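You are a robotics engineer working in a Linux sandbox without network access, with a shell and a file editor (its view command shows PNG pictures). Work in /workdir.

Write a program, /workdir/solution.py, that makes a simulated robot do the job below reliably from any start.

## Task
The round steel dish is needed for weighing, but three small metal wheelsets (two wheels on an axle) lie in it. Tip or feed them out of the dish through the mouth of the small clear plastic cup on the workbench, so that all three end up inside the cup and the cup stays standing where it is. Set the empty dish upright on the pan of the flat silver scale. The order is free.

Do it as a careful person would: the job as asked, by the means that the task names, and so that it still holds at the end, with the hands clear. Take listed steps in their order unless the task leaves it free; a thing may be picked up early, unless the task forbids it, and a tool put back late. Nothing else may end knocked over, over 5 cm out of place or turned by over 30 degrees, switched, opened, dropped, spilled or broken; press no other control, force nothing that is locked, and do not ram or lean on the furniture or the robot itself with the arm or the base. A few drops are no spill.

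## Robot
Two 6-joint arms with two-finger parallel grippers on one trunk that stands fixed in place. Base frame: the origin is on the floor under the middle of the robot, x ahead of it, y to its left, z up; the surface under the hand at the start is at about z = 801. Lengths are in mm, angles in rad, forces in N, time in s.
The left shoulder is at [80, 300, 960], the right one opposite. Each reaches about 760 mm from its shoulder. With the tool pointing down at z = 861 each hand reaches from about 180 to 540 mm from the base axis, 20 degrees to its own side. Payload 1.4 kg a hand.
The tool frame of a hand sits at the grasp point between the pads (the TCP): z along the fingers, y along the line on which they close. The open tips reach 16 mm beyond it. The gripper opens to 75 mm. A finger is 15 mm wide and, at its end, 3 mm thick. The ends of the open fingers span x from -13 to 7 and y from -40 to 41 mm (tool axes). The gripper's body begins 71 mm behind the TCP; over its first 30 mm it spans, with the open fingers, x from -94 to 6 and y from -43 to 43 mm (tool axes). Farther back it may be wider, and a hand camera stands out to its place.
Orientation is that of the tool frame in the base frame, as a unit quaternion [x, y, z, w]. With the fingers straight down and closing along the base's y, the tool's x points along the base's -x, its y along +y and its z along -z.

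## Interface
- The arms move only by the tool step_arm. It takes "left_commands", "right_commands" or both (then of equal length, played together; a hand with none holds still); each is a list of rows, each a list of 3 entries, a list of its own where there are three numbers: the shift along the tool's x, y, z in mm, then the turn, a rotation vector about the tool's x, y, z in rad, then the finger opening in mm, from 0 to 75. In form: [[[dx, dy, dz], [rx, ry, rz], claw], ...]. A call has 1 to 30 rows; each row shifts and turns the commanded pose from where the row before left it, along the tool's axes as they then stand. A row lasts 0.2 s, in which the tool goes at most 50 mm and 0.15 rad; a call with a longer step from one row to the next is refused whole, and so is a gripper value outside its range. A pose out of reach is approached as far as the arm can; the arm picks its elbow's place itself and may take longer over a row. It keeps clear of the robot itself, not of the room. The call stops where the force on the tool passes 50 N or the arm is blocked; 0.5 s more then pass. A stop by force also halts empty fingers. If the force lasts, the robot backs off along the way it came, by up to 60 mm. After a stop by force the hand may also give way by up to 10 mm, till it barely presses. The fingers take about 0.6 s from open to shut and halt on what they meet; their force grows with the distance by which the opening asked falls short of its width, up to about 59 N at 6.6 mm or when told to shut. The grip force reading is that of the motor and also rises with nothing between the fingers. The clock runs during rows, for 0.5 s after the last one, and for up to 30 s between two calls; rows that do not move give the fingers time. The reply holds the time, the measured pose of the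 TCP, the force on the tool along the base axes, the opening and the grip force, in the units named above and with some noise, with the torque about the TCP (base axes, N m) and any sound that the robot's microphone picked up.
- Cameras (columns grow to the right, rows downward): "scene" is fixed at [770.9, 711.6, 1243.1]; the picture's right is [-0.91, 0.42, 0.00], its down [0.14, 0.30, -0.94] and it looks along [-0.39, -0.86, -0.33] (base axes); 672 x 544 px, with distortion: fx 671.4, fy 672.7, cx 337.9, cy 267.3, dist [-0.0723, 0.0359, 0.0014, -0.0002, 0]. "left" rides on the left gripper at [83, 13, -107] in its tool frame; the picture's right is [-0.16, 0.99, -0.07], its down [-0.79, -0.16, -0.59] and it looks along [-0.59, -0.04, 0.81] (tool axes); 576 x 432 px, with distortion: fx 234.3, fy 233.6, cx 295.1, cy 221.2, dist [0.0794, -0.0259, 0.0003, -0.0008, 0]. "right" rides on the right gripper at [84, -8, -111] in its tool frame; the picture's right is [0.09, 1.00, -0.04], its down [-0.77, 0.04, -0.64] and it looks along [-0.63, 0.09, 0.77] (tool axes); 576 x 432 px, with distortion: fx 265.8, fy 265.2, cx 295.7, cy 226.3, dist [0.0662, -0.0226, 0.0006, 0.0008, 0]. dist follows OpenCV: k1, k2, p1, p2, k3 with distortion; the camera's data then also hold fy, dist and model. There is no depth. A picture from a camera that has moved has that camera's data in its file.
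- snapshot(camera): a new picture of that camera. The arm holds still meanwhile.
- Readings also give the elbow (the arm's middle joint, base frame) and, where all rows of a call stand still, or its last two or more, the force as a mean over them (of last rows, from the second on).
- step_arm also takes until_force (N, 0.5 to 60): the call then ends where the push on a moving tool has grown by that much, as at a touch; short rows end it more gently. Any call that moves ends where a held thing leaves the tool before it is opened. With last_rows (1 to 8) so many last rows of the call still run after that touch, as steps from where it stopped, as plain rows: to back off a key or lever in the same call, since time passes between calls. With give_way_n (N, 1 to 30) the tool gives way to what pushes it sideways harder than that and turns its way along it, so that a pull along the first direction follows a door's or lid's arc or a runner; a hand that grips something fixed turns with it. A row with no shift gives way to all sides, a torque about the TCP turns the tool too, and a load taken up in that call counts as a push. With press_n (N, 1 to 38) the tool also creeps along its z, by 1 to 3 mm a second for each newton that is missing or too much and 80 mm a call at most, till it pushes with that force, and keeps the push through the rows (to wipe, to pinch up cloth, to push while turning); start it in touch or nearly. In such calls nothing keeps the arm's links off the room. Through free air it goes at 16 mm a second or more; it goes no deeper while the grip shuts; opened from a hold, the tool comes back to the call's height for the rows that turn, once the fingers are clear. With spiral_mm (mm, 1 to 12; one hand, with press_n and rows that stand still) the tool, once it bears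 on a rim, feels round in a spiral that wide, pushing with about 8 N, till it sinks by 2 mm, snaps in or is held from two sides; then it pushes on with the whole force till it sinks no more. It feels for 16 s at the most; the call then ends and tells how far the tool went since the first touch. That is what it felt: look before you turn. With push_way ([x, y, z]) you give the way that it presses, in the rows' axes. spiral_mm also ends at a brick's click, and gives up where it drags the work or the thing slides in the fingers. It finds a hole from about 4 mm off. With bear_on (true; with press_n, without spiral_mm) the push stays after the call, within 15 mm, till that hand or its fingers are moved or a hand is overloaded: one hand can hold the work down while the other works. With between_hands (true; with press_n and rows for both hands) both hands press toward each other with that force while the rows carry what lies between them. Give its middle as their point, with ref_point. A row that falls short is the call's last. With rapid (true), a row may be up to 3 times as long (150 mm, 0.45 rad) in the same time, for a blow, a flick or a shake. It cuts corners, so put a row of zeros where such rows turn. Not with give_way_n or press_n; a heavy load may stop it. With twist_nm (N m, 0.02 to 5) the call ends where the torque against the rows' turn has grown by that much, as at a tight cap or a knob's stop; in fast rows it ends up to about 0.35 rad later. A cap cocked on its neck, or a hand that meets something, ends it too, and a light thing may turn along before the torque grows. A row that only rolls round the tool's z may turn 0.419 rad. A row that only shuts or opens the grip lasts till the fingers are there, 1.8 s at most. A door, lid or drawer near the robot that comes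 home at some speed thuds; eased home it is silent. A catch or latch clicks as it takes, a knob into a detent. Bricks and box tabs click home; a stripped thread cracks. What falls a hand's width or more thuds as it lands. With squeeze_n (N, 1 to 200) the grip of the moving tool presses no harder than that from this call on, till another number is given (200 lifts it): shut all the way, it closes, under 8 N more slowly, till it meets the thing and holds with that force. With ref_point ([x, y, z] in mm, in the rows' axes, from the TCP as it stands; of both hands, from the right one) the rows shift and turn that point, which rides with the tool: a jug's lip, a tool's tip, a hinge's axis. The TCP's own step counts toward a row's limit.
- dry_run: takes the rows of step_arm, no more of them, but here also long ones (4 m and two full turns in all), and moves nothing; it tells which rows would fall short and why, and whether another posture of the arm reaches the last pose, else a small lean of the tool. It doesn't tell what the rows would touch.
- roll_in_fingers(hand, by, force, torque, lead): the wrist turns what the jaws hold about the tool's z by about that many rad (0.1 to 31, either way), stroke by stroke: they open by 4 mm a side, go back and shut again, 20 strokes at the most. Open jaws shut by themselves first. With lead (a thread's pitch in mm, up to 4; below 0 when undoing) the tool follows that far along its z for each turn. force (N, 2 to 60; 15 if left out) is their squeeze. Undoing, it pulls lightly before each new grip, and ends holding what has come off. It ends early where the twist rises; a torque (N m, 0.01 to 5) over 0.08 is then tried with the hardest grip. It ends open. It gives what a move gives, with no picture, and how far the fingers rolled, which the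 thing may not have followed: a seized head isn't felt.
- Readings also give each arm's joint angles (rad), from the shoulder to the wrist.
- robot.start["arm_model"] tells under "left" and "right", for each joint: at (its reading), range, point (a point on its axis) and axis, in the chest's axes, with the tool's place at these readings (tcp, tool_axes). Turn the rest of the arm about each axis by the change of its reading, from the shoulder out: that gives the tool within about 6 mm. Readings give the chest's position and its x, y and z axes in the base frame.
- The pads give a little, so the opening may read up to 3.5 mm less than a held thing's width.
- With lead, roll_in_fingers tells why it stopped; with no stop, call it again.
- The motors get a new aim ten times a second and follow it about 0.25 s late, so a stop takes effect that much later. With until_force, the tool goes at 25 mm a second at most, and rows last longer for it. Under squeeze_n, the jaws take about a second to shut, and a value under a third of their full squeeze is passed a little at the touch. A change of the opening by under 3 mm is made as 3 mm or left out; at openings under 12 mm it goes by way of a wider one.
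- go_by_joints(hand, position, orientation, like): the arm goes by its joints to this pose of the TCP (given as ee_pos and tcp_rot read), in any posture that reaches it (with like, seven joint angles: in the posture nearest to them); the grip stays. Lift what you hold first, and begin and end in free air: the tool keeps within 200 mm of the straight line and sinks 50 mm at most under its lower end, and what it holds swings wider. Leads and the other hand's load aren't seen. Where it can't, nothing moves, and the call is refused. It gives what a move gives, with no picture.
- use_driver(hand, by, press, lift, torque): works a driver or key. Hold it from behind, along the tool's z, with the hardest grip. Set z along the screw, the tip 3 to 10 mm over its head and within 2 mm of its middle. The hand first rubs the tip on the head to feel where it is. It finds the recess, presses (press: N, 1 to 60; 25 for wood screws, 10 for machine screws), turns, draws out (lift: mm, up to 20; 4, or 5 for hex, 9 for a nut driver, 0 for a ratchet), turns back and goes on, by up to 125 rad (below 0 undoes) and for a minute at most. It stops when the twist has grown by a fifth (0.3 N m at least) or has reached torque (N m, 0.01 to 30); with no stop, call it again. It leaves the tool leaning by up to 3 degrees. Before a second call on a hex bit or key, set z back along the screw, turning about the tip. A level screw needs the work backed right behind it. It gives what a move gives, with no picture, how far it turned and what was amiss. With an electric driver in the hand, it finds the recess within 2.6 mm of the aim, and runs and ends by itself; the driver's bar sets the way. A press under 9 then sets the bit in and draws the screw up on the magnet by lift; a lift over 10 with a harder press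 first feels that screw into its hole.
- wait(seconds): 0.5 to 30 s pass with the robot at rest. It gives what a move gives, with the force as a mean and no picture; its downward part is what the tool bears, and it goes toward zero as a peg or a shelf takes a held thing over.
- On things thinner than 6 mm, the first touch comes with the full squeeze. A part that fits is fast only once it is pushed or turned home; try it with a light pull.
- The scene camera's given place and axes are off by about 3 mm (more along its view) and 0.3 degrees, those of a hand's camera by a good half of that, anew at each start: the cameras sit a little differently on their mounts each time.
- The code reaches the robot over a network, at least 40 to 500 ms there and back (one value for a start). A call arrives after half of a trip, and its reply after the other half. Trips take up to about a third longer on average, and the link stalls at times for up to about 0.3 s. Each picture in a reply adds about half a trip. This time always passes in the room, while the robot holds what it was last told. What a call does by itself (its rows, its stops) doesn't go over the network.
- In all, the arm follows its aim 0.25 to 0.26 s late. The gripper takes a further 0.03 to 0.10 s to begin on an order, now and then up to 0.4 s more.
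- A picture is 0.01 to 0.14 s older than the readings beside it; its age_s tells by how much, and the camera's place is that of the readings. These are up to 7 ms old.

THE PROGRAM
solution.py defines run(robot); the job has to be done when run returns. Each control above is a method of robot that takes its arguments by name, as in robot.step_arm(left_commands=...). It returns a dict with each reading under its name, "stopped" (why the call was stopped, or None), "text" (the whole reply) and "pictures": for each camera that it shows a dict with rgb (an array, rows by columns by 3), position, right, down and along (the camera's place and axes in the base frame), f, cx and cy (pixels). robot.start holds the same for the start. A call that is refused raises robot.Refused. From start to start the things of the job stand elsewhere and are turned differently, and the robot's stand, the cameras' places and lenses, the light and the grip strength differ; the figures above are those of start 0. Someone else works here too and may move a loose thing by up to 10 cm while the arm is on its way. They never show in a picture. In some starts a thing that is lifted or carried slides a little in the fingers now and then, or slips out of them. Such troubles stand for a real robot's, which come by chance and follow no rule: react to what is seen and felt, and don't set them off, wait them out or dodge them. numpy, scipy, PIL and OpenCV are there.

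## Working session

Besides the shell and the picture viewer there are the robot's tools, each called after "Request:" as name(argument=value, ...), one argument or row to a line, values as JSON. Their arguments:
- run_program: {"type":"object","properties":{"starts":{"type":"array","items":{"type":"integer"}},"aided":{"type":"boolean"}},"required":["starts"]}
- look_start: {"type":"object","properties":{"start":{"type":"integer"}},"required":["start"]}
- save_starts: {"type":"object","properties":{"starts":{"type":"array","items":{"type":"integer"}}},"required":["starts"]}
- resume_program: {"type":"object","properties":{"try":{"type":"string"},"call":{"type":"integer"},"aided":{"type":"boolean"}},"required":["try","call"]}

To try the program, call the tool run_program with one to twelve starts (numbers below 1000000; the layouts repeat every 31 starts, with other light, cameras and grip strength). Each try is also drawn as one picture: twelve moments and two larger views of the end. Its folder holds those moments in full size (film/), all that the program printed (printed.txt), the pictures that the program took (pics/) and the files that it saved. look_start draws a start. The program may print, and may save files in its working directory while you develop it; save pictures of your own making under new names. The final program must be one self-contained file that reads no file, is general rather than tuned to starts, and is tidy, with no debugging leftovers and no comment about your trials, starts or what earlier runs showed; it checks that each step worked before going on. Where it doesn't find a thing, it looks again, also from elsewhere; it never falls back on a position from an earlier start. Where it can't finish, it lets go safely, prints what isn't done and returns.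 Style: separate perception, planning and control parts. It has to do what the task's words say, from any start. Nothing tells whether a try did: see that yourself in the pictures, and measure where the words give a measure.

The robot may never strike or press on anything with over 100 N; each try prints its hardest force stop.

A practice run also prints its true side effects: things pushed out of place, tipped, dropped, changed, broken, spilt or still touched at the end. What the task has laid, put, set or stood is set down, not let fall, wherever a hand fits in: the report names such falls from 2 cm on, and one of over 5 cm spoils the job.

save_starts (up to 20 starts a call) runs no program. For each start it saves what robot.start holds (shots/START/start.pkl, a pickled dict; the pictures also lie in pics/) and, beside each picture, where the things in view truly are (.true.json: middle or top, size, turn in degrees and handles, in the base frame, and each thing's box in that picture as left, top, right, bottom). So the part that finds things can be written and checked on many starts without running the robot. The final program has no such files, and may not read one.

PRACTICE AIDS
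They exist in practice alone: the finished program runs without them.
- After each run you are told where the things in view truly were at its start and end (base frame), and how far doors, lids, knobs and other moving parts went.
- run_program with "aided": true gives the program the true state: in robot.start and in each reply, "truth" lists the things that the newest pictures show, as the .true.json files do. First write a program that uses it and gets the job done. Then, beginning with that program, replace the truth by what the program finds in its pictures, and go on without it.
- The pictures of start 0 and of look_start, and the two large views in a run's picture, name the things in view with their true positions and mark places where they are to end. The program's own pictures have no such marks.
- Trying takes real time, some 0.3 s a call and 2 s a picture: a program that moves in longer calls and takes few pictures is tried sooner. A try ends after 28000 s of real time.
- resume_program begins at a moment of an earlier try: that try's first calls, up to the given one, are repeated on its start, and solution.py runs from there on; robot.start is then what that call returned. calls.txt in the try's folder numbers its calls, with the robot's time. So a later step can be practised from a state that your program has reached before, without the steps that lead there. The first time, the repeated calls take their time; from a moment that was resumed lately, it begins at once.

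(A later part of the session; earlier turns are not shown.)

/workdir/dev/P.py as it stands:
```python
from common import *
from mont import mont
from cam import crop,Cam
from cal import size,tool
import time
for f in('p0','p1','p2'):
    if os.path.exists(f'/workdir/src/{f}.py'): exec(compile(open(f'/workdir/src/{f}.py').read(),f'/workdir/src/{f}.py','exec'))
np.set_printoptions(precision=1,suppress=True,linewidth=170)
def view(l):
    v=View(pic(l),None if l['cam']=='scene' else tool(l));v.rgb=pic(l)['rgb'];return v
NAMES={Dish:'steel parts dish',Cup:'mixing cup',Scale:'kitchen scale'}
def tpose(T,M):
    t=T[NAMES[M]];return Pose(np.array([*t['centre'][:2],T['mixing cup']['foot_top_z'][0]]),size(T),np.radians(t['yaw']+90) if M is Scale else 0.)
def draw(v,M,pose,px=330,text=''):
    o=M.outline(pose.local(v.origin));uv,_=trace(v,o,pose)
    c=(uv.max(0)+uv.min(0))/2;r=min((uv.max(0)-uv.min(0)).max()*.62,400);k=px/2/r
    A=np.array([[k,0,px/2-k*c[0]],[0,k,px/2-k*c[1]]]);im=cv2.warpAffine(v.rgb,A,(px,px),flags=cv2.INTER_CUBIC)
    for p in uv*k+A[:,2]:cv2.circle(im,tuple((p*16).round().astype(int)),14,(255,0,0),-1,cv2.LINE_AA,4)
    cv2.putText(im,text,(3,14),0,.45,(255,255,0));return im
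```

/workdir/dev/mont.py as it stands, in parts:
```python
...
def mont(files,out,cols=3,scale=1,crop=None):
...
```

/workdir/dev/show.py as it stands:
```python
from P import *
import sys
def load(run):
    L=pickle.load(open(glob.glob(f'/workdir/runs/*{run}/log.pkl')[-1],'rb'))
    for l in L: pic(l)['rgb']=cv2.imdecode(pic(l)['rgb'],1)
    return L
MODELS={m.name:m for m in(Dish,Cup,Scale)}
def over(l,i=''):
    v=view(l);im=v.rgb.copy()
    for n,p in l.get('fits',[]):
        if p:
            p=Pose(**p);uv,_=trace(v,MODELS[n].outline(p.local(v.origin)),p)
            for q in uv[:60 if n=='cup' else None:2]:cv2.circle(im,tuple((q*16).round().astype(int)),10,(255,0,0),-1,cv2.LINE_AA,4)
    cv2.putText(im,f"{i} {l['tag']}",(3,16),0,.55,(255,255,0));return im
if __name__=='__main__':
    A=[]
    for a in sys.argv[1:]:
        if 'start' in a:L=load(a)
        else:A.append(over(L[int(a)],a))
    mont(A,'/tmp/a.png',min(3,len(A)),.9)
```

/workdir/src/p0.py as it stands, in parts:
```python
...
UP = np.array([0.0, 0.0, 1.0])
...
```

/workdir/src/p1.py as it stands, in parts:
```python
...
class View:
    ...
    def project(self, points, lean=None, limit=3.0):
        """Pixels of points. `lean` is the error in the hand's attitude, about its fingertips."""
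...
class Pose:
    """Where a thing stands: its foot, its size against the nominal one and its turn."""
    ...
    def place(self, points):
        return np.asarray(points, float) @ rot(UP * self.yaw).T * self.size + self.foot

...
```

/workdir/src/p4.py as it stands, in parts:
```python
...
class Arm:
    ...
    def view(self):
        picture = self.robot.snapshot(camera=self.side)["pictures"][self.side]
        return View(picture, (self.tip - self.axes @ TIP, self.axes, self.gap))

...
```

Request:
run_program(
  starts=[3100,3101,3102,3103,3104,3105,3106,3107,3108,3109,3110,3111],
)

```text
start 3100: the program ran to its end; ended at 204 s after 145 calls; force stops 0; side effects: none; picture: runs/025_start3100/film.png
truly, at the start (base frame, mm): spare wheelset middle [487.0, 180.0, 821.0], turned -81.0 degrees; mixing cup middle [431.0, -22.0, 827.0], turned -16.0 degrees; spare wheelset middle [496.0, 123.0, 821.0], turned -81.0 degrees; spare wheelset middle [451.0, 145.0, 821.0], turned -81.0 degrees; steel parts dish middle [476.0, 149.0, 823.0], turned -81.0 degrees; kitchen scale pan top [489.0, -273.0, 820.0], turned -102.0 degrees; kitchen scale tare button middle [372.0, -306.0, 821.0], slid to -0.0 (shut 0.0, open 2.0); kitchen scale middle [471.0, -269.0, 810.0], turned -102.0 degrees; soldering iron cord middle [707.0, -239.0, 805.0]; sound decoder middle [742.0, 458.0, 863.0], turned -75.0 degrees; motor flywheel middle [741.0, 460.0, 847.0], turned to 0.0 degrees (shut 0.0, open 360.0); locomotive chassis middle [742.0, 455.0, 842.0], turned -75.0 degrees; wire harness middle [732.0, 502.0, 879.0], turned to -0.0 degrees (shut -100.0, open 0.0); harness socket middle [731.0, 508.0, 893.0], turned to -25.0 degrees (shut -25.0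, open 90.0); roller stand middle [729.0, 506.0, 811.0], turned -75.0 degrees; front truck middle [724.0, 524.0, 829.0], turned to -0.0 degrees (shut 0.0, open 4.0)
truly, at the end (base frame, mm): spare wheelset middle [433.0, -16.0, 811.0], turned 68.0 degrees; mixing cup middle [431.0, -24.0, 827.0], turned -15.0 degrees; spare wheelset middle [436.0, -25.0, 811.0], turned -112.0 degrees; spare wheelset middle [427.0, -28.0, 811.0], turned -133.0 degrees; steel parts dish middle [498.0, -277.0, 841.0], turned -124.0 degrees; kitchen scale pan top [489.0, -273.0, 820.0], turned -102.0 degrees; kitchen scale tare button middle [372.0, -306.0, 821.0], slid to -0.0 (shut 0.0, open 2.0); kitchen scale middle [471.0, -269.0, 810.0], turned -102.0 degrees
truly, parts that move: kitchen scale tare button slides from 0 (shut) to 2 (open) mm: -0 at the start, -0 to -0 on the way, -0 at the end; motor flywheel turns from 0 (shut) to 360 (open) degrees: 0 at the start, 0 to 0 on the way, 0 at the end; wire harness turns from -100 (shut) to 0 (open) degrees: -0 at the start, -0 to -0 on the way, -0 at the end; harness socket turns from -25 (shut) to 90 (open) degrees: -25 at the start, -25 to -25 on the way, -25 at the end; front truck turns from 0 (shut) to 4 (open) degrees: -0 at the start, -0 to -0 on the way, -0 at the end; rear truck turns from 0 (shut) to 4 (open) degrees: 0 at the start, 0 to 0 on the way, 0 at the end; rear coupler turns from 0 (shut) to 18 (open) degrees: -0 at the start, -0 to -0 on the way, -0 at the end; top pedestal drawer slides from 0 (shut) to 469 (open) mm: 0 at the start, 0 to 0 on the way, 0 at the end

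start 3101: the program ran to its end; ended at 382 s after 200 calls; force stops 0; side effects: none; picture: runs/025_start3101/film.png
truly, at the start (base frame, mm): spare wheelset middle [536.0, 286.0, 854.0], turned -106.0 degrees; mixing cup middle [399.0, 118.0, 860.0], turned 141.0 degrees; spare wheelset middle [520.0, 229.0, 854.0], turned -106.0 degrees; spare wheelset middle [487.0, 269.0, 854.0], turned -106.0 degrees; steel parts dish middle [513.0, 262.0, 855.0], turned -106.0 degrees; kitchen scale pan top [507.0, -170.0, 852.0], turned -91.0 degrees; kitchen scale tare button middle [395.0, -225.0, 853.0], slid to -0.0 (shut 0.0, open 2.0); kitchen scale middle [488.0, -169.0, 843.0], turned -91.0 degrees; soldering iron cord middle [731.0, -178.0, 838.0]
truly, at the end (base frame, mm): spare wheelset middle [397.0, 118.0, 843.0], turned -23.0 degrees; mixing cup middle [401.0, 117.0, 860.0], turned 141.0 degrees; spare wheelset middle [401.0, 113.0, 844.0], turned -119.0 degrees; spare wheelset middle [400.0, 122.0, 845.0], turned -119.0 degrees; steel parts dish middle [518.0, -173.0, 875.0], turned -150.0 degrees; kitchen scale pan top [507.0, -170.0, 852.0], turned -91.0 degrees; kitchen scale tare button middle [395.0, -225.0, 853.0], slid to -0.0 (shut 0.0, open 2.0); kitchen scale middle [488.0, -169.0, 843.0], turned -91.0 degrees
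truly, parts that move: kitchen scale tare button slides from 0 (shut) to 2 (open) mm: -0 at the start, -0 to -0 on the way, -0 at the end; rear truck turns from 0 (shut) to 4 (open) degrees: 0 at the start, 0 to 0 on the way, 0 at the end; motor flywheel turns from 0 (shut) to 360 (open) degrees: 0 at the start, 0 to 0 on the way, 0 at the end; second stand right roller turns from 0 (shut) to 360 (open) degrees: 0.1 at the start, 0.1 to 0.1 on the way, 0.1 at the end; rear coupler turns from 0 (shut) to 18 (open) degrees: -0 at the start, -0 to -0 on the way, -0 at the end; rear truck trailing wheelset turns from 0 (shut) to 360 (open) degrees: 0 at the start, 0 to 0 on the way, 0 at the end; fourth stand right roller turns from 0 (shut) to 360 (open) degrees: 0.1 at the start, 0.1 to 0.1 on the way, 0.1 at the end; rear truck leading wheelset turns from 0 (shut) to 360 (open) degrees: 0 at the start, 0 to 0 on the way, 0 at the end

start 3102: the program ran to its end; ended at 220 s after 164 calls; force stops 0; side effects: none; picture: runs/025_start3102/film.png
truly, at the start (base frame, mm): spare wheelset middle [470.0, 235.0, 773.0], turned -79.0 degrees; mixing cup middle [487.0, 66.0, 779.0], turned 11.0 degrees; spare wheelset middle [480.0, 183.0, 773.0], turned -79.0 degrees; spare wheelset middle [438.0, 202.0, 773.0], turned -79.0 degrees; steel parts dish middle [461.0, 206.0, 775.0], turned -79.0 degrees; kitchen scale pan top [487.0, -172.0, 772.0], turned -77.0 degrees; kitchen scale tare button middle [402.0, -246.0, 773.0], slid to -0.0 (shut 0.0, open 2.0); kitchen scale middle [470.0, -176.0, 763.0], turned -77.0 degrees; steel probe middle [590.0, 480.0, 757.0], turned -76.0 degrees
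truly, at the end (base frame, mm): spare wheelset middle [495.0, 59.0, 764.0], turned -96.0 degrees; mixing cup middle [492.0, 63.0, 779.0], turned 12.0 degrees; spare wheelset middle [492.0, 59.0, 766.0], turned -176.0 degrees; spare wheelset middle [490.0, 71.0, 764.0], turned -77.0 degrees; steel parts dish middle [495.0, -173.0, 792.0], turned -122.0 degrees; kitchen scale pan top [487.0, -172.0, 772.0], turned -77.0 degrees; kitchen scale tare button middle [402.0, -246.0, 773.0], slid to -0.0 (shut 0.0, open 2.0); kitchen scale middle [470.0, -176.0, 763.0], turned -77.0 degrees; steel probe middle [590.0, 480.0, 757.0], turned -76.0 degrees
truly, parts that move: kitchen scale tare button slides from 0 (shut) to 2 (open) mm: -0 at the start, -0 to -0 on the way, -0 at the end; rear truck swivel turns from 0 (shut) to 9 (open) degrees: -0 at the start, -0 to -0 on the way, -0 at the end; rear truck turns from 0 (shut) to 4 (open) degrees: 0 at the start, 0 to 0 on the way, 0 at the end; motor flywheel turns from 0 (shut) to 360 (open) degrees: 0 at the start, 0 to 0 on the way, 0 at the end; rear coupler turns from 0 (shut) to 18 (open) degrees: 0 at the start, 0 to 0 on the way, 0 at the end; top pedestal drawer slides from 0 (shut) to 435 (open) mm: 0 at the start, 0 to 0 on the way, 0 at the end; wire harness turns from -100 (shut) to 0 (open) degrees: -0 at the start, -0 to -0 on the way, -0 at the end; second stand right roller turns from 0 (shut) to 360 (open) degrees: -0.3 at the start, -0.3 to -0.3 on the way, -0.3 at the end

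start 3103: the program ran to its end; ended at 297 s after 180 calls; force stops 0; side effects: none; picture: runs/025_start3103/film.png
truly, at the start (base frame, mm): spare wheelset middle [575.0, 231.0, 857.0], turned -109.0 degrees; mixing cup middle [450.0, 66.0, 863.0], turned 167.0 degrees; spare wheelset middle [556.0, 175.0, 857.0], turned -109.0 degrees; spare wheelset middle [525.0, 217.0, 857.0], turned -109.0 degrees; steel parts dish middle [550.0, 208.0, 858.0], turned -109.0 degrees; kitchen scale pan top [531.0, -203.0, 855.0], turned -94.0 degrees; kitchen scale tare button middle [417.0, -254.0, 856.0], slid to -0.0 (shut 0.0, open 2.0); kitchen scale middle [512.0, -202.0, 845.0], turned -94.0 degrees; soldering iron cord middle [766.0, -210.0, 840.0]
truly, at the end (base frame, mm): spare wheelset middle [444.0, 62.0, 846.0], turned -134.0 degrees; mixing cup middle [448.0, 67.0, 863.0], turned 167.0 degrees; spare wheelset middle [449.0, 67.0, 847.0], turned 130.0 degrees; spare wheelset middle [449.0, 73.0, 848.0], turned 161.0 degrees; steel parts dish middle [536.0, -207.0, 877.0], turned -150.0 degrees; kitchen scale pan top [531.0, -203.0, 855.0], turned -94.0 degrees; kitchen scale tare button middle [417.0, -254.0, 856.0], slid to -0.0 (shut 0.0, open 2.0); kitchen scale middle [512.0, -202.0, 845.0], turned -94.0 degrees
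truly, parts that move: kitchen scale tare button slides from 0 (shut) to 2 (open) mm: -0 at the start, -0 to -0 on the way, -0 at the end; motor flywheel turns from 0 (shut) to 360 (open) degrees: 0 at the start, 0 to 0 on the way, 0 at the end; rear truck turns from 0 (shut) to 4 (open) degrees: 0 at the start, 0 to 0 on the way, 0 at the end; top pedestal drawer slides from 0 (shut) to 482 (open) mm: 0 at the start, 0 to 0 on the way, 0 at the end; rear coupler turns from 0 (shut) to 18 (open) degrees: -0 at the start, -0 to -0 on the way, -0 at the end; rear truck trailing wheelset turns from 0 (shut) to 360 (open) degrees: 0 at the start, 0 to 0 on the way, 0 at the end; orange motor lead turns from 0 (shut) to 40 (open) degrees: 0 at the start, 0 to 0 on the way, 0 at the end; fourth stand right roller turns from 0 (shut) to 360 (open) degrees: 0.1 at the start, 0.1 to 0.1 on the way, 0.1 at the end

start 3104: the program ran to its end; ended at 206 s after 136 calls; force stops 0; side effects: none; picture: runs/025_start3104/film.png
truly, at the start (base frame, mm): spare wheelset middle [440.0, 232.0, 821.0], turned -104.0 degrees; mixing cup middle [504.0, 93.0, 827.0], turned -174.0 degrees; spare wheelset middle [426.0, 176.0, 821.0], turned -104.0 degrees; spare wheelset middle [393.0, 214.0, 821.0], turned -104.0 degrees; steel parts dish middle [418.0, 208.0, 823.0], turned -104.0 degrees; kitchen scale pan top [458.0, -188.0, 820.0], turned -98.0 degrees; kitchen scale tare button middle [344.0, -230.0, 821.0], slid to -0.0 (shut 0.0, open 2.0); kitchen scale middle [440.0, -185.0, 810.0], turned -98.0 degrees; steel probe middle [602.0, 479.0, 804.0], turned -66.0 degrees; soldering iron cord middle [730.0, -184.0, 805.0]; sound decoder middle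 [683.0, 523.0, 863.0], turned -71.0 degrees; motor flywheel middle [682.0, 526.0, 846.0], turned to 0.0 degrees (shut 0.0, open 360.0); locomotive chassis middle [684.0, 520.0, 842.0], turned -71.0 degrees; wire harness middle [671.0, 567.0, 879.0], turned to -0.0 degrees (shut -100.0, open 0.0); harness socket middle [669.0, 572.0, 893.0], turned to -25.0 degrees (shut -25.0, open 90.0); roller stand middle [667.0, 571.0, 810.0], turned -71.0 degrees
truly, at the end (base frame, mm): spare wheelset middle [502.0, 87.0, 811.0], turned -103.0 degrees; mixing cup middle [507.0, 90.0, 827.0], turned -174.0 degrees; spare wheelset middle [503.0, 96.0, 816.0], turned -107.0 degrees; spare wheelset middle [514.0, 92.0, 811.0], turned 30.0 degrees; steel parts dish middle [466.0, -191.0, 841.0], turned -149.0 degrees; kitchen scale pan top [458.0, -188.0, 820.0], turned -98.0 degrees; kitchen scale tare button middle [344.0, -230.0, 821.0], slid to -0.0 (shut 0.0, open 2.0); kitchen scale middle [440.0, -185.0, 810.0], turned -98.0 degrees; steel probe middle [602.0, 479.0, 804.0], turned -66.0 degrees
truly, parts that move: kitchen scale tare button slides from 0 (shut) to 2 (open) mm: -0 at the start, -0 to -0 on the way, -0 at the end; motor flywheel turns from 0 (shut) to 360 (open) degrees: 0 at the start, 0 to 0 on the way, 0 at the end; wire harness turns from -100 (shut) to 0 (open) degrees: -0 at the start, -0 to -0 on the way, -0 at the end; harness socket turns from -25 (shut) to 90 (open) degrees: -25 at the start, -25 to -25 on the way, -25 at the end; rear truck turns from 0 (shut) to 4 (open) degrees: 0 at the start, 0 to 0 on the way, 0 at the end; rear coupler turns from 0 (shut) to 18 (open) degrees: 0 at the start, 0 to 0 on the way, 0 at the end; orange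 motor lead turns from 0 (shut) to 40 (open) degrees: 0 at the start, 0 to 0 on the way, 0 at the end; rear truck trailing wheelset turns from 0 (shut) to 360 (open) degrees: 0 at the start, 0 to 0 on the way, 0 at the end

start 3105: the program ran to its end; ended at 273 s after 185 calls; force stops 0; side effects: none; picture: runs/025_start3105/film.png
truly, at the start (base frame, mm): spare wheelset middle [563.0, 201.0, 840.0], turned -86.0 degrees; mixing cup middle [426.0, 66.0, 846.0], turned 76.0 degrees; spare wheelset middle [568.0, 142.0, 840.0], turned -86.0 degrees; spare wheelset middle [523.0, 169.0, 840.0], turned -86.0 degrees; steel parts dish middle [550.0, 171.0, 841.0], turned -86.0 degrees; kitchen scale pan top [538.0, -270.0, 838.0], turned -93.0 degrees; kitchen scale tare button middle [427.0, -323.0, 839.0], slid to -0.0 (shut 0.0, open 2.0); kitchen scale middle [520.0, -270.0, 829.0], turned -93.0 degrees; soldering iron cord middle [777.0, -234.0, 824.0]; steel probe middle [780.0, 388.0, 822.0], turned -103.0 degrees
truly, at the end (base frame, mm): spare wheelset middle [419.0, 61.0, 829.0], turned -142.0 degrees; mixing cup middle [426.0, 67.0, 846.0], turned 76.0 degrees; spare wheelset middle [433.0, 72.0, 829.0], turned -145.0 degrees; steel parts dish middle [543.0, -274.0, 860.0], turned -130.0 degrees; kitchen scale pan top [538.0, -270.0, 838.0], turned -93.0 degrees; kitchen scale tare button middle [427.0, -323.0, 839.0], slid to -0.0 (shut 0.0, open 2.0); kitchen scale middle [520.0, -270.0, 829.0], turned -93.0 degrees
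truly, parts that move: kitchen scale tare button slides from 0 (shut) to 2 (open) mm: -0 at the start, -0 to -0 on the way, -0 at the end; motor flywheel turns from 0 (shut) to 360 (open) degrees: 0 at the start, 0 to 0 on the way, 0 at the end; rear truck turns from 0 (shut) to 4 (open) degrees: 0 at the start, 0 to 0 on the way, 0 at the end; second stand right roller turns from 0 (shut) to 360 (open) degrees: 0.1 at the start, 0.1 to 0.1 on the way, 0.1 at the end; wire harness turns from -100 (shut) to 0 (open) degrees: -0 at the start, -0 to -0 on the way, -0 at the end; top pedestal drawer slides from 0 (shut) to 478 (open) mm: 0 at the start, 0 to 0 on the way, 0 at the end; rear coupler turns from 0 (shut) to 18 (open) degrees: 0 at the start, 0 to 0 on the way, 0 at the end

start 3106: the program ran to its end; ended at 249 s after 142 calls; force stops 0; side effects: none; picture: runs/025_start3106/film.png
truly, at the start (base frame, mm): spare wheelset middle [429.0, 205.0, 826.0], turned -103.0 degrees; mixing cup middle [437.0, 33.0, 832.0], turned -129.0 degrees; spare wheelset middle [416.0, 149.0, 826.0], turned -103.0 degrees; spare wheelset middle [382.0, 187.0, 826.0], turned -103.0 degrees; steel parts dish middle [407.0, 181.0, 827.0], turned -103.0 degrees; kitchen scale pan top [460.0, -231.0, 824.0], turned -84.0 degrees; kitchen scale tare button middle [360.0, -297.0, 825.0], slid to -0.0 (shut 0.0, open 2.0); kitchen scale middle [442.0, -233.0, 815.0], turned -84.0 degrees; steel probe middle [556.0, 435.0, 808.0], turned -81.0 degrees; soldering iron cord middle [691.0, -213.0, 810.0]; rear truck middle [677.0, 440.0, 833.0], turned to 0.0 degrees (shut 0.0, open 4.0); orange motor lead middle [648.0, 497.0, 866.0], turned to 0.0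 degrees (shut 0.0, open 40.0); roller stand middle [682.0, 427.0, 815.0], turned -71.0 degrees; sound decoder middle [655.0, 505.0, 867.0], turned -71.0 degrees; motor flywheel middle [654.0, 507.0, 851.0], turned to 0.0 degrees (shut 0.0, open 360.0); locomotive chassis middle [656.0, 502.0, 847.0], turned -71.0 degrees
truly, at the end (base frame, mm): spare wheelset middle [441.0, 30.0, 815.0], turned -4.0 degrees; mixing cup middle [437.0, 32.0, 832.0], turned -129.0 degrees; spare wheelset middle [441.0, 33.0, 818.0], turned -81.0 degrees; spare wheelset middle [434.0, 35.0, 815.0], turned 169.0 degrees; steel parts dish middle [465.0, -233.0, 846.0], turned -154.0 degrees; kitchen scale pan top [460.0, -231.0, 824.0], turned -84.0 degrees; kitchen scale tare button middle [360.0, -297.0, 825.0], slid to -0.0 (shut 0.0, open 2.0); kitchen scale middle [442.0, -233.0, 815.0], turned -84.0 degrees; steel probe middle [556.0, 435.0, 808.0], turned -81.0 degrees; wire harness middle [642.0, 548.0, 883.0], turned to -0.0 degrees (shut -100.0, open 0.0); sound decoder middle [655.0, 505.0, 867.0], turned -71.0 degrees; motor flywheel middle [654.0, 507.0, 851.0], turned to 0.0 degrees (shut 0.0, open 360.0); locomotive chassis middle [656.0, 502.0, 847.0], turned -71.0 degrees; rear truck middle [677.0, 440.0, 833.0], turned to 0.0 degrees (shut 0.0, open 4.0)
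truly, parts that move: kitchen scale tare button slides from 0 (shut) to 2 (open) mm: -0 at the start, -0 to -0 on the way, -0 at the end; rear truck turns from 0 (shut) to 4 (open) degrees: 0 at the start, 0 to 0 on the way, 0 at the end; orange motor lead turns from 0 (shut) to 40 (open) degrees: 0 at the start, 0 to 0 on the way, 0 at the end; motor flywheel turns from 0 (shut) to 360 (open) degrees: 0 at the start, 0 to 0 on the way, 0 at the end; harness socket turns from -25 (shut) to 90 (open) degrees: -25 at the start, -25 to -25 on the way, -25 at the end; wire harness turns from -100 (shut) to 0 (open) degrees: -0 at the start, -0 to -0 on the way, -0 at the end; front truck turns from 0 (shut) to 4 (open) degrees: -0 at the start, -0 to -0 on the way, -0 at the end; rear coupler turns from 0 (shut) to 18 (open) degrees: 0 at the start, 0 to 0 on the way, 0 at the end

start 3107: the program ran to its end; ended at 224 s after 165 calls; force stops 0; side effects: none; picture: runs/025_start3107/film.png
truly, at the start (base frame, mm): spare wheelset middle [445.0, 175.0, 769.0], turned -103.0 degrees; mixing cup middle [441.0, -24.0, 774.0], turned 150.0 degrees; spare wheelset middle [433.0, 124.0, 769.0], turned -103.0 degrees; spare wheelset middle [402.0, 158.0, 769.0], turned -103.0 degrees; steel parts dish middle [425.0, 153.0, 770.0], turned -103.0 degrees; kitchen scale pan top [422.0, -205.0, 767.0], turned -85.0 degrees; kitchen scale middle [405.0, -207.0, 759.0], turned -85.0 degrees; kitchen scale tare button middle [328.0, -266.0, 768.0], slid to -0.0 (shut 0.0, open 2.0)
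truly, at the end (base frame, mm): spare wheelset middle [441.0, -26.0, 759.0], turned -63.0 degrees; mixing cup middle [444.0, -27.0, 774.0], turned 149.0 degrees; spare wheelset middle [443.0, -23.0, 761.0], turned -14.0 degrees; spare wheelset middle [444.0, -24.0, 763.0], turned 163.0 degrees; steel parts dish middle [428.0, -210.0, 787.0], turned -143.0 degrees; kitchen scale pan top [422.0, -205.0, 767.0], turned -85.0 degrees; kitchen scale tare button middle [328.0, -266.0, 768.0], slid to -0.0 (shut 0.0, open 2.0); kitchen scale middle [405.0, -207.0, 759.0], turned -85.0 degrees
truly, parts that move: kitchen scale tare button slides from 0 (shut) to 2 (open) mm: -0 at the start, -0 to -0 on the way, -0 at the end; rear truck turns from 0 (shut) to 4 (open) degrees: 0 at the start, 0 to 0 on the way, 0 at the end; motor flywheel turns from 0 (shut) to 360 (open) degrees: 0 at the start, 0 to 0 on the way, 0 at the end; rear coupler turns from 0 (shut) to 18 (open) degrees: 0 at the start, 0 to 0 on the way, 0 at the end; top pedestal drawer slides from 0 (shut) to 433 (open) mm: 0 at the start, 0 to 0 on the way, 0 at the end; front truck turns from 0 (shut) to 4 (open) degrees: -0 at the start, -0 to -0 on the way, -0 at the end; rear truck trailing wheelset turns from 0 (shut) to 360 (open) degrees: 0 at the start, 0 to 0 on the way, 0 at the end; orange motor lead turns from 0 (shut) to 40 (open) degrees: 0 at the start, 0 to 0 on the way, 0 at the end

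start 3108: the program ran to its end; ended at 204 s after 138 calls; force stops 0; side effects: none; picture: runs/025_start3108/film.png
truly, at the start (base frame, mm): spare wheelset middle [448.0, 201.0, 741.0], turned -72.0 degrees; mixing cup middle [386.0, 51.0, 747.0], turned 153.0 degrees; spare wheelset middle [463.0, 151.0, 741.0], turned -72.0 degrees; spare wheelset middle [420.0, 165.0, 741.0], turned -72.0 degrees; steel parts dish middle [442.0, 172.0, 743.0], turned -72.0 degrees; kitchen scale pan top [435.0, -200.0, 740.0], turned -93.0 degrees; kitchen scale tare button middle [336.0, -246.0, 741.0], slid to -0.0 (shut 0.0, open 2.0); kitchen scale middle [418.0, -199.0, 732.0], turned -93.0 degrees
truly, at the end (base frame, mm): spare wheelset middle [383.0, 47.0, 732.0], turned -128.0 degrees; mixing cup middle [381.0, 51.0, 747.0], turned 151.0 degrees; spare wheelset middle [384.0, 57.0, 732.0], turned 48.0 degrees; spare wheelset middle [379.0, 56.0, 735.0], turned -58.0 degrees; steel parts dish middle [442.0, -198.0, 760.0], turned -115.0 degrees; kitchen scale pan top [435.0, -200.0, 740.0], turned -93.0 degrees; kitchen scale tare button middle [336.0, -246.0, 741.0], slid to -0.0 (shut 0.0, open 2.0); kitchen scale middle [418.0, -199.0, 732.0], turned -93.0 degrees; steel probe middle [600.0, 390.0, 726.0], turned -45.0 degrees
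truly, parts that move: kitchen scale tare button slides from 0 (shut) to 2 (open) mm: -0 at the start, -0 to -0 on the way, -0 at the end; rear truck turns from 0 (shut) to 4 (open) degrees: 0 at the start, 0 to 0 on the way, 0 at the end; motor flywheel turns from 0 (shut) to 360 (open) degrees: 0 at the start, 0 to 0 on the way, 0 at the end; harness socket turns from -25 (shut) to 90 (open) degrees: -25 at the start, -25 to -25 on the way, -25 at the end; wire harness turns from -100 (shut) to 0 (open) degrees: -0 at the start, -0 to -0 on the way, -0 at the end; rear coupler turns from 0 (shut) to 18 (open) degrees: 0 at the start, 0 to 0 on the way, 0 at the end; top pedestal drawer slides from 0 (shut) to 423 (open) mm: 0 at the start, 0 to 0 on the way, 0 at the end; soldering station switch slides from 0 (shut) to 9 (open) mm: 0 at the start, 0 to 0 on the way, 0 at the end

start 3109: the program ran to its end; ended at 206 s after 139 calls; force stops 0; side effects: none; picture: runs/025_start3109/film.png
truly, at the start (base frame, mm): spare wheelset middle [476.0, 243.0, 861.0], turned -78.0 degrees; mixing cup middle [452.0, 35.0, 867.0], turned 56.0 degrees; spare wheelset middle [489.0, 184.0, 861.0], turned -78.0 degrees; spare wheelset middle [441.0, 204.0, 861.0], turned -78.0 degrees; steel parts dish middle [467.0, 210.0, 863.0], turned -78.0 degrees; kitchen scale pan top [487.0, -214.0, 859.0], turned -83.0 degrees; kitchen scale tare button middle [384.0, -287.0, 861.0], slid to -0.0 (shut 0.0, open 2.0); kitchen scale middle [468.0, -217.0, 850.0], turned -83.0 degrees; soldering iron cord middle [741.0, -209.0, 845.0]; soldering iron middle [807.0, -84.0, 880.0], turned 3.0 degrees
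truly, at the end (base frame, mm): spare wheelset middle [449.0, 41.0, 850.0], turned -135.0 degrees; mixing cup middle [451.0, 36.0, 867.0], turned 56.0 degrees; spare wheelset middle [458.0, 30.0, 850.0], turned -41.0 degrees; spare wheelset middle [452.0, 29.0, 852.0], turned -56.0 degrees; steel parts dish middle [498.0, -220.0, 882.0], turned -122.0 degrees; kitchen scale pan top [487.0, -214.0, 859.0], turned -83.0 degrees; kitchen scale tare button middle [384.0, -287.0, 861.0], slid to -0.0 (shut 0.0, open 2.0); kitchen scale middle [468.0, -217.0, 850.0], turned -83.0 degrees
truly, parts that move: kitchen scale tare button slides from 0 (shut) to 2 (open) mm: -0 at the start, -0 to -0 on the way, -0 at the end; rear truck turns from 0 (shut) to 4 (open) degrees: 0 at the start, 0 to 0 on the way, 0 at the end; motor flywheel turns from 0 (shut) to 360 (open) degrees: -0 at the start, -0 to -0 on the way, -0 at the end; rear truck trailing wheelset turns from 0 (shut) to 360 (open) degrees: 0 at the start, 0 to 0 on the way, 0 at the end; top pedestal drawer slides from 0 (shut) to 489 (open) mm: 0 at the start, 0 to 0 on the way, 0 at the end; wire harness turns from -100 (shut) to 0 (open) degrees: -0 at the start, -0 to -0 on the way, -0 at the end; second stand right roller turns from 0 (shut) to 360 (open) degrees: 0.1 at the start, 0.1 to 0.1 on the way, 0.1 at the end; harness socket turns from -25 (shut) to 90 (open) degrees: -25 at the start, -25 to -25 on the way, -25 at the end

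start 3110: the program ran to its end; ended at 263 s after 174 calls; force stops 0; side effects: none; picture: runs/025_start3110/film.png
truly, at the start (base frame, mm): spare wheelset middle [496.0, 214.0, 738.0], turned -82.0 degrees; mixing cup middle [384.0, 103.0, 744.0], turned -2.0 degrees; spare wheelset middle [503.0, 163.0, 738.0], turned -82.0 degrees; spare wheelset middle [463.0, 184.0, 738.0], turned -82.0 degrees; steel parts dish middle [486.0, 187.0, 740.0], turned -82.0 degrees; kitchen scale pan top [514.0, -198.0, 737.0], turned -70.0 degrees; kitchen scale middle [498.0, -204.0, 728.0], turned -70.0 degrees; kitchen scale tare button middle [441.0, -280.0, 738.0], slid to -0.0 (shut 0.0, open 2.0); steel probe middle [620.0, 412.0, 723.0], turned -100.0 degrees
truly, at the end (base frame, mm): spare wheelset middle [381.0, 104.0, 729.0], turned -88.0 degrees; mixing cup middle [384.0, 103.0, 744.0], turned -2.0 degrees; spare wheelset middle [387.0, 96.0, 729.0], turned 116.0 degrees; spare wheelset middle [385.0, 107.0, 730.0], turned 156.0 degrees; steel parts dish middle [523.0, -201.0, 756.0], turned -129.0 degrees; kitchen scale pan top [514.0, -198.0, 737.0], turned -70.0 degrees; kitchen scale tare button middle [441.0, -280.0, 738.0], slid to -0.0 (shut 0.0, open 2.0); kitchen scale middle [498.0, -204.0, 728.0], turned -70.0 degrees
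truly, parts that move: kitchen scale tare button slides from 0 (shut) to 2 (open) mm: -0 at the start, -0 to -0 on the way, -0 at the end; rear truck turns from 0 (shut) to 4 (open) degrees: 0 at the start, 0 to 0 on the way, 0 at the end; harness socket turns from -25 (shut) to 90 (open) degrees: -25 at the start, -25 to -25 on the way, -25 at the end; motor flywheel turns from 0 (shut) to 360 (open) degrees: 0 at the start, 0 to 0 on the way, 0 at the end; wire harness turns from -100 (shut) to 0 (open) degrees: -0 at the start, -0 to -0 on the way, -0 at the end; rear coupler turns from 0 (shut) to 18 (open) degrees: 0 at the start, 0 to 0 on the way, 0 at the end; top pedestal drawer slides from 0 (shut) to 423 (open) mm: 0 at the start, 0 to 0 on the way, 0 at the end; second stand right roller turns from 0 (shut) to 360 (open) degrees: 0.1 at the start, 0.1 to 0.1 on the way, 0.1 at the end

start 3111: the program ran to its end; ended at 344 s after 175 calls; force stops 0; side effects: none; picture: runs/025_start3111/film.png
truly, at the start (base frame, mm): spare wheelset middle [493.0, 264.0, 835.0], turned -93.0 degrees; mixing cup middle [480.0, 105.0, 841.0], turned 63.0 degrees; spare wheelset middle [490.0, 206.0, 835.0], turned -93.0 degrees; spare wheelset middle [450.0, 237.0, 835.0], turned -93.0 degrees; steel parts dish middle [476.0, 235.0, 836.0], turned -93.0 degrees; kitchen scale pan top [510.0, -171.0, 833.0], turned -89.0 degrees; kitchen scale tare button middle [404.0, -231.0, 834.0], slid to -0.0 (shut 0.0, open 2.0); kitchen scale middle [492.0, -172.0, 824.0], turned -89.0 degrees; steel probe middle [605.0, 524.0, 817.0], turned -105.0 degrees; rear truck middle [746.0, 507.0, 842.0], turned to 0.0 degrees (shut 0.0, open 4.0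); orange motor lead middle [715.0, 564.0, 875.0], turned to 0.0 degrees (shut 0.0, open 40.0); roller stand middle [739.0, 525.0, 824.0], turned -70.0 degrees; soldering iron cord middle [776.0, -140.0, 819.0]; sound decoder middle [721.0, 573.0, 876.0], turned -70.0 degrees; motor flywheel middle [720.0, 575.0, 860.0], turned to 0.0 degrees (shut 0.0, open 360.0); locomotive chassis middle [722.0, 570.0, 856.0], turned -70.0 degrees
truly, at the end (base frame, mm): spare wheelset middle [475.0, 100.0, 824.0], turned 46.0 degrees; mixing cup middle [481.0, 105.0, 841.0], turned 62.0 degrees; spare wheelset middle [484.0, 102.0, 824.0], turned 48.0 degrees; steel parts dish middle [516.0, -174.0, 855.0], turned -147.0 degrees; kitchen scale pan top [510.0, -171.0, 833.0], turned -89.0 degrees; kitchen scale tare button middle [404.0, -231.0, 834.0], slid to -0.0 (shut 0.0, open 2.0); kitchen scale middle [492.0, -172.0, 824.0], turned -89.0 degrees; steel probe middle [605.0, 524.0, 817.0], turned -105.0 degrees
truly, parts that move: kitchen scale tare button slides from 0 (shut) to 2 (open) mm: -0 at the start, -0 to -0 on the way, -0 at the end; rear truck turns from 0 (shut) to 4 (open) degrees: 0 at the start, 0 to 0 on the way, 0 at the end; orange motor lead turns from 0 (shut) to 40 (open) degrees: 0 at the start, 0 to 0 on the way, 0 at the end; motor flywheel turns from 0 (shut) to 360 (open) degrees: 0 at the start, 0 to 0 on the way, 0 at the end; rear coupler turns from 0 (shut) to 18 (open) degrees: 0 at the start, 0 to 0 on the way, 0 at the end; top pedestal drawer slides from 0 (shut) to 473 (open) mm: 0 at the start, 0 to 0 on the way, 0 at the end; rear truck trailing wheelset turns from 0 (shut) to 360 (open) degrees: 0 at the start, 0 to 0 on the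 way, 0 at the end; fourth stand right roller turns from 0 (shut) to 360 (open) degrees: 0.1 at the start, 0.1 to 0.1 on the way, 0.1 at the end
```

```bash
cd /workdir && python dev/sum.py 025; cat runs/025_*/printed.txt; grep -c SOUND runs/025_*/dbg.txt | tr '\n' ' '; for s in 3105 3111; do grep -B1 "find cup" runs/025_start$s/dbg.txt | grep PIC | cut -c1-50 | tr '\n' ';'; echo; done; ls runs/025_start3105/film
```

```text
3100 : (z-2 -4,-3) g10.1 (z-2 -5,-2) g10.3 (z-2 -5,-1) g10.1 carry {'dish': 0.82, 'cup': 0.48, 'scale': 0.75} 
3101 : (z-0 -5,-2) g10.7 (z-1 -7,-0) g10.7 (z-1 -2,0) (z-0 -4,-0) g10.5 nocarry carry carry {'dish': 0.79, 'cup': 0.72, 'scale': 0.67} 
3102 : (z2 -9,-2) g9.5 (z3 -6,0) g9.5 (z2 -6,-1) g9.5 carry {'dish': 0.87, 'cup': 0.73, 'scale': 0.52} 
3103 : (z2 -11,-2) g10.5 (z1 -4,0) g10.5 (z0 -5,-0) g10.5 nocarry carry carry {'dish': 0.81, 'cup': 0.49, 'scale': 0.67} 
3104 : (z-1 -6,-0) g9.8 (z2 ) g10.1 (z-0 -6,1) g10.1 carry {'dish': 0.83, 'cup': 0.67, 'scale': 0.54} 
3105 : (z-2 -5,-1) g10.6 (z-1 -7,1) g10.6 (z-0 -9,1) g10.6 nocarry carry carry {'dish': 0.77, 'cup': 0.75, 'scale': 0.51} 
3106 : (z8 ) g10.3 (z2 -11,-1) g10.3 (z2 ) g9.9 carry {'dish': 0.86, 'cup': 0.6, 'scale': 0.75} 
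3107 : (z6 ) g9.5 (z6 -11,-4) (z0 -5,-0) g9.4 (z4 -13,7) (z0 -10,6) g9.5 carry {'dish': 0.85, 'cup': 0.69, 'scale': 0.58} 
3108 : (z-2 -5,-2) g9.0 (z-2 -2,-3) g9.0 (z-2 -4,-2) g9.0 carry {'dish': 0.88, 'cup': 0.69, 'scale': 0.63} 
3109 : (z2 -9,-1) g10.6 (z1 -9,1) g10.6 (z1 -6,-0) g10.6 carry {'dish': 0.79, 'cup': 0.73, 'scale': 0.65} 
3110 : (z1 -5,-3) g9.1 (z0 -4,-1) g9.1 (z1 -7,-2) g9.1 carry carry {'dish': 0.84, 'cup': 0.53, 'scale': 0.56} 
3111 : (z2 ) g10.3 (z2 -10,-2) g10.3 (z2 -6,0) g10.3 nocarry carry carry {'dish': 0.84, 'cup': 0.48, 'scale': 0.57} 
runs/025_start3100/dbg.txt:0 runs/025_start3101/dbg.txt:0 runs/025_start3102/dbg.txt:0 runs/025_start3103/dbg.txt:0 runs/025_start3104/dbg.txt:0 runs/025_start3105/dbg.txt:0 runs/025_start3106/dbg.txt:0 runs/025_start3107/dbg.txt:0 runs/025_start3108/dbg.txt:0 runs/025_start3109/dbg.txt:0 runs/025_start3110/dbg.txt:0 runs/025_start3111/dbg.txt:0 PIC 3 left c13 view<look_at<inspect;PIC 7 left c29 view<release<feed;PIC 8 left c32 view<release<feed;PIC 9 left c36 view<enter_cup<release;PIC 10 left c41 view<look_at<inspect;PIC 14 left c57 view<release<feed;PIC 15 left c61 view<enter_cup<release;PIC 16 left c66 view<look_at<inspect;PIC 20 left c83 view<release<feed;PIC 21 left c86 view<enter_cup<release;PIC 22 left c91 view<look_at<inspect;PIC 24 right c97 view<look_at<inspect;PIC 26 left c103 view<look_at<inspect;PIC 36 right c137 view<look_at<inspect;
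PIC 3 left c13 view<look_at<inspect;PIC 7 left c28 view<release<feed;PIC 8 left c31 view<enter_cup<release;PIC 9 left c36 view<look_at<inspect;PIC 13 left c52 view<release<feed;PIC 14 left c56 view<enter_cup<release;PIC 15 left c61 view<look_at<inspect;PIC 19 left c76 view<release<feed;PIC 20 left c80 view<enter_cup<release;PIC 21 left c85 view<look_at<inspect;PIC 23 right c91 view<look_at<inspect;PIC 25 left c98 view<look_at<inspect;PIC 34 right c129 view<look_at<inspect;
00_0s.png
01_19s.png
02_34s.png
03_59s.png
04_76s.png
05_96s.png
06_115s.png
07_135s.png
08_160s.png
09_197s.png
10_235s.png
11_273s.png
```

View /workdir/runs/025_start3105/film.png

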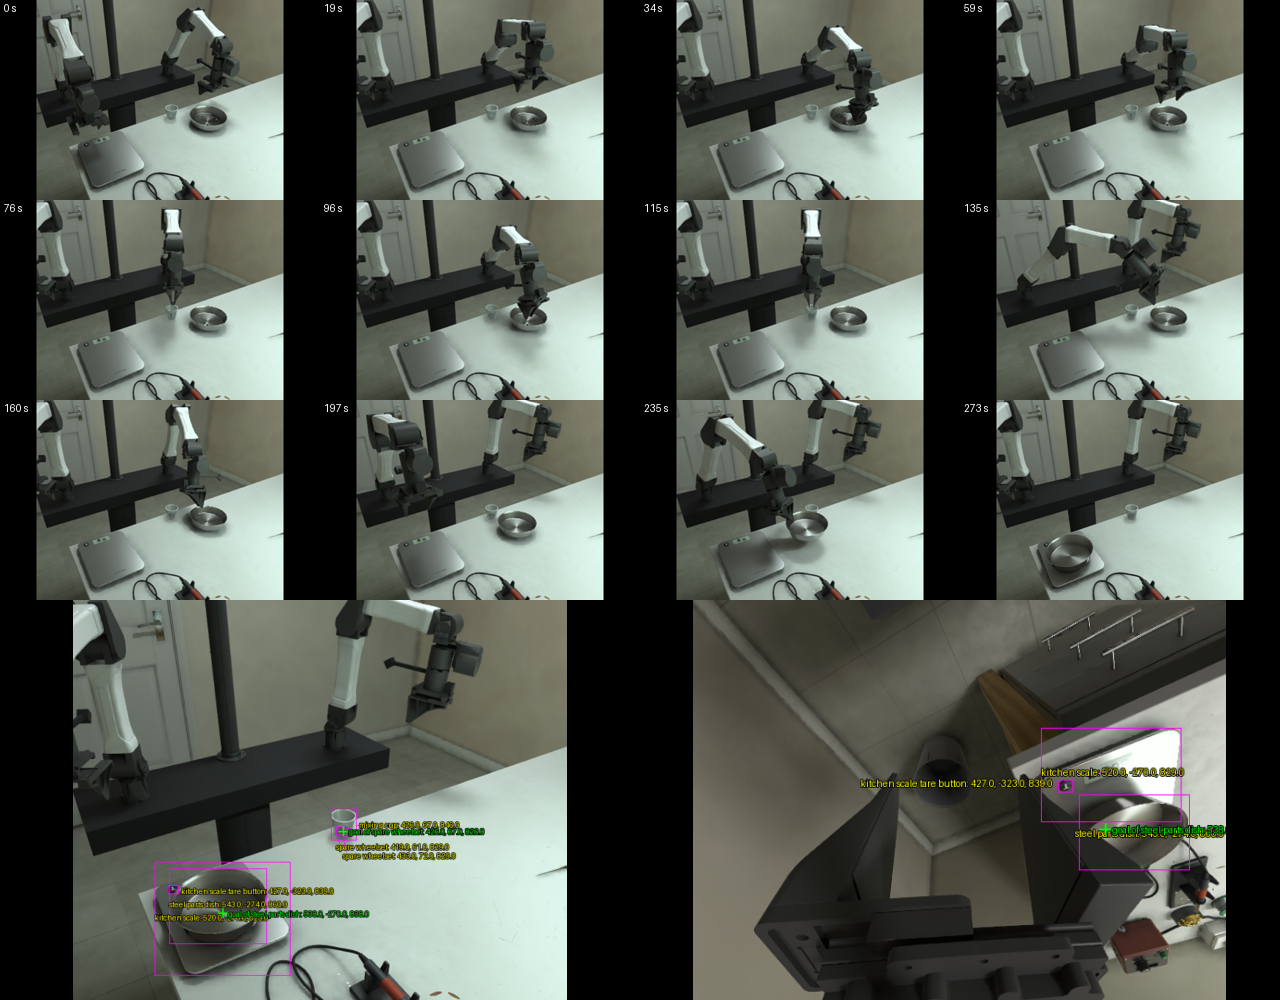

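```bash
cd /workdir && grep -n "held\|plan_carry\|find dish\|find scale" runs/025_start3110/dbg.txt | sed -n '9,50p' | cut -c1-130; echo; sed -n '18,48p' runs/025_start3106/dbg.txt | cut -c1-170
```

```text
136:find scale [ 497.8 -205.6  719.2] s0.901 yaw18 lean[-1.8 -2.3] sc0.87
142:find dish [485.  191.2 731.3] s0.901 yaw-0 lean[ 3. -2.] sc0.93
143:plan_carry [-58.5 -18.1  22.8]
146:find dish [486.8 191.7 729.5] s0.901 yaw-0 lean[ 2.1 -2.1] sc0.94
149:find dish [486.5 193.1 729.5] s0.901 yaw-0 lean[ 1.2 -2.1] sc0.95
154:held [485.7 195.9 729. ] s0.901 yaw-0 lean[ 3.6 -2. ] sc0.93 off [-56.  -20.3  23.5]
158:held [481.5 188.3 736. ] s0.901 yaw-0 lean[-2.3 -1.1] sc0.93 off [-55.4 -20.   23.1]
162:held [481.5 186.9 744.4] s0.901 yaw-0 lean[-3.2 -0.5] sc0.95 off [-56.2 -20.9  26.1]
166:held [482.8 187.5 740.7] s0.901 yaw-0 lean[-3.4 -1. ] sc0.95 off [-56.3 -20.8  26.3]
170:held [486.3 194.2 748.8] s0.901 yaw-0 lean[-1.9 -1. ] sc0.97 off [-57.3 -22.5  30.7]
174:held [485.7 195.2 763.9] s0.901 yaw-0 lean[-1.7 -2.6] sc0.97 off [-58.3 -23.   31.6]
188:find scale [ 498.  -206.5  720.3] s0.901 yaw17 lean[-2.2 -2.3] sc0.90
194:find dish [487.  190.2 731.9] s0.901 yaw-0 lean[ 2.1 -1.9] sc0.92
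195:plan_carry [-58.5 -18.1  22.8]
198:find dish [489.5 190.  729.5] s0.901 yaw-0 lean[ 1.9 -2.4] sc0.95
201:find dish [489.4 191.4 729.2] s0.901 yaw-0 lean[ 1.  -2.2] sc0.94
207:held [487.7 193.  728.9] s0.901 yaw-0 lean[ 3.1 -2.3] sc0.95 off [-56.9 -19.8  25.9]
211:held [486.1 188.1 736.8] s0.901 yaw-0 lean[-2.8 -1.1] sc0.94 off [-56.6 -20.   25.5]
215:held [484.  184.1 740.9] s0.901 yaw-0 lean[-4.1 -1.1] sc0.95 off [-56.5 -19.5  25.9]
219:held [494.8 193.6 758.7] s0.901 yaw-0 lean[-2.3 -3.7] sc0.95 off [-57.1 -20.1  26.7]
223:held [492.1 117.  755.9] s0.901 yaw-0 lean[-3.3 -1.6] sc0.95 off [-56.9 -19.8  26.2]
227:held [497.1  46.  763.2] s0.901 yaw0 lean[-2.5 -2.4] sc0.93 off [-57.2 -20.2  25.5]
231:held [501.8 -26.  763.5] s0.901 yaw-0 lean[-1.8 -2.5] sc0.86 off [-55.5 -19.5  25.9]
235:held [508.6 -93.7 758.7] s0.901 yaw-0 lean[-0.6 -2. ] sc0.84 off [-57.4 -19.8  29.3]
237:find scale [ 495.8 -203.6  729.3] s0.901 yaw17 lean[ 1.6 -2.2] sc0.74
240:held [ 511.9 -164.6  771.4] s0.901 yaw-0 lean[ 1.7 -3. ] sc0.74 off [-57.6 -20.   29.7]
242:find scale [ 499.2 -207.8  725.9] s0.901 yaw17 lean[ 0.5 -3.8] sc0.65
245:held [ 512.2 -202.4  769.5] s0.901 yaw-0 lean[ 1.4 -2.6] sc0.77 off [-56.  -19.7  27.8]
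247:find scale [ 502.8 -206.9  724.9] s0.901 yaw17 lean[-0.3 -1.1] sc0.56
262:find scale [ 499.8 -203.5  720. ] s0.901 yaw18 lean[-2.7 -1.5] sc0.83
263:find dish [ 520.7 -202.4  741.2] s0.901 yaw0 lean[-2.9 -2.3] sc0.88

find cup [433.9  27.5 801. ] s1.015 yaw-0 lean[-3.9  0.5] sc0.79
   l c14 t30 travel<look_at [410.2 175.  891.8] err [-0.  -0.  -2.5] tilt1 F [ 6. -2.  1.] gap 75.0 
PIC 4 left c15 view<look_at<inspect
find dish [405.4 178.4 799.7] s1.015 yaw0 lean[-4.6 -0.1] sc0.88
wheelsets [426.8 204.3] y170 89; [381.1 182.2] y170 80; [423.7 143.4] y160 31; [405.4 157.1] y85 20;
pinch [433.2 203.2 815.6] [ 11.2  -6.5 -55.5] [ 5.4 -0.4 -5.8]
   l c16 t33 travel<line_up [432.8 203.3 854.6] err [-0.4  0.2 -3.1] tilt12 F [ 4. -1. -1.] gap 54.9 
PIC 5 left c17 view<line_up<feed
find dish [413.7 177.9 798.1] s1.015 yaw0 lean[-6.8 -0.6] sc0.88
wheelsets [435.  202.3] y170 99; [384.8 181. ] y165 75; [418.3 148.2] y160 45;
pinch [441.4 201.2 814.1] [ 11.7  -8.6 -55.1] [ 5.3 -0.5 -5.8]
   l c18 t36 travel<take [437.6 201.1 855.4] err [-3.8 -0.  -0.7] tilt14 F [-3. -0. -1.] gap 25.1 
   l c19 t38 turn_joints<nudge [441.2 200.9 834.5] err [ 1.8 -1.5  6.4] tilt15 F [2. 0. 3.] gap 25.1 
   l c20 t39 turn_joints<nudge [440.7 202.  822.7] err [ 2.3 -0.9  9.7] tilt15 F [ 0. -0.  5.] gap 25.1 
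   l c21 t40 turn_joints<nudge [440.8 202.  822.5] err [ 2.5 -0.9 11.9] tilt15 F [ 0. -1.  6.] gap 25.1 
   l c22 t41 turn_joints<nudge [440.8 201.9 822.4] err [ 2.6 -1.1 14.3] tilt15 F [ 2. -0.  6.] gap 25.1 
   l c23 t42 turn_joints<nudge [440.9 201.9 822.3] err [ 2.8 -1.1 16.6] tilt15 F [ 3. -1.  9.] gap 25.1 
   l c24 t43 turn_joints<nudge [441.1 202.1 822. ] err [ 3.1 -0.9 18.8] tilt15 F [-1.  0. 10.] gap 24.9 
PIC 6 left c25 view<take
wheelsets [428.9 202.3] y175 39;
between dz 7.9 None None None
   l c26 t47 take [442.2 206.2 822.6] err [1.  4.1 6.7] tilt14 F [ 1. -0.  3.] gap 10.3 
   l c27 t49 shift<rise [437.7 204.8 885.5] err [-3.4  2.7 -6.6] tilt14 F [-2.  2. -2.] gap 10.3 
took True 10.3
   l c28 t52 travel<release [436.1  25.5 885.4] err [-1.3  0.6  0.5] tilt19 F [-5.  5. -1.] gap 10.3 
PIC 7 left c29 view<release<feed
find cup [435.6  26.3 803.1] s1.015 yaw0 lean[-4.1  0.9] sc0.71
   l c30 t54 turn_joints<nudge [439.1  23.9 866.4] err [ 1.4 -1.2  5.6] tilt19 F [1. 1. 2.] gap 10.3 
   l c31 t56 turn_joints<nudge [440.3  22.9 846.9] err [ 3.  -2.3  7.1] tilt19 F [-0.  1.  2.] gap 10.3 
PIC 8 left c32 view<enter_cup<release
find cup [433.6  27.1 806.7] s1.015 yaw0 lean[-4.3  0.2] sc0.73
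```

```bash
cd /workdir/dev && cat > /tmp/z.py <<'EOF'
from show import *
A=[]
for run,idx in(('025_start3105',(10,16,22,24,36)),('025_start3111',(9,15,21,23,34))):
    L=load(run)
    for i in idx:
        l=L[i];v=view(l);p=Pose(**dict(l['fits'])['cup']);c=v.project(p.place(UP*8),p.lean)
        k=4.2;M=np.array([[k,0,150-k*c[0]],[0,k,150-k*c[1]]])
        im=cv2.warpAffine(v.rgb,M,(300,300),flags=cv2.INTER_CUBIC);im=cv2.normalize(im,None,0,255,cv2.NORM_MINMAX);A.append(im)
mont(A,'/tmp/a.png',5,1)
EOF
PYTHONPATH=. python /tmp/z.py
```

```text
Traceback (most recent call last):
  File "/tmp/z.py", line 1, in <module>
    from show import *
  File "/workdir/dev/show.py", line 1, in <module>
    from P import *
  File "/workdir/dev/P.py", line 3, in <module>
    from cam import crop,Cam
  File "/workdir/dev/cam.py", line 1, in <module>
    import numpy as np,cv2
ModuleNotFoundError: No module named 'cv2'
```

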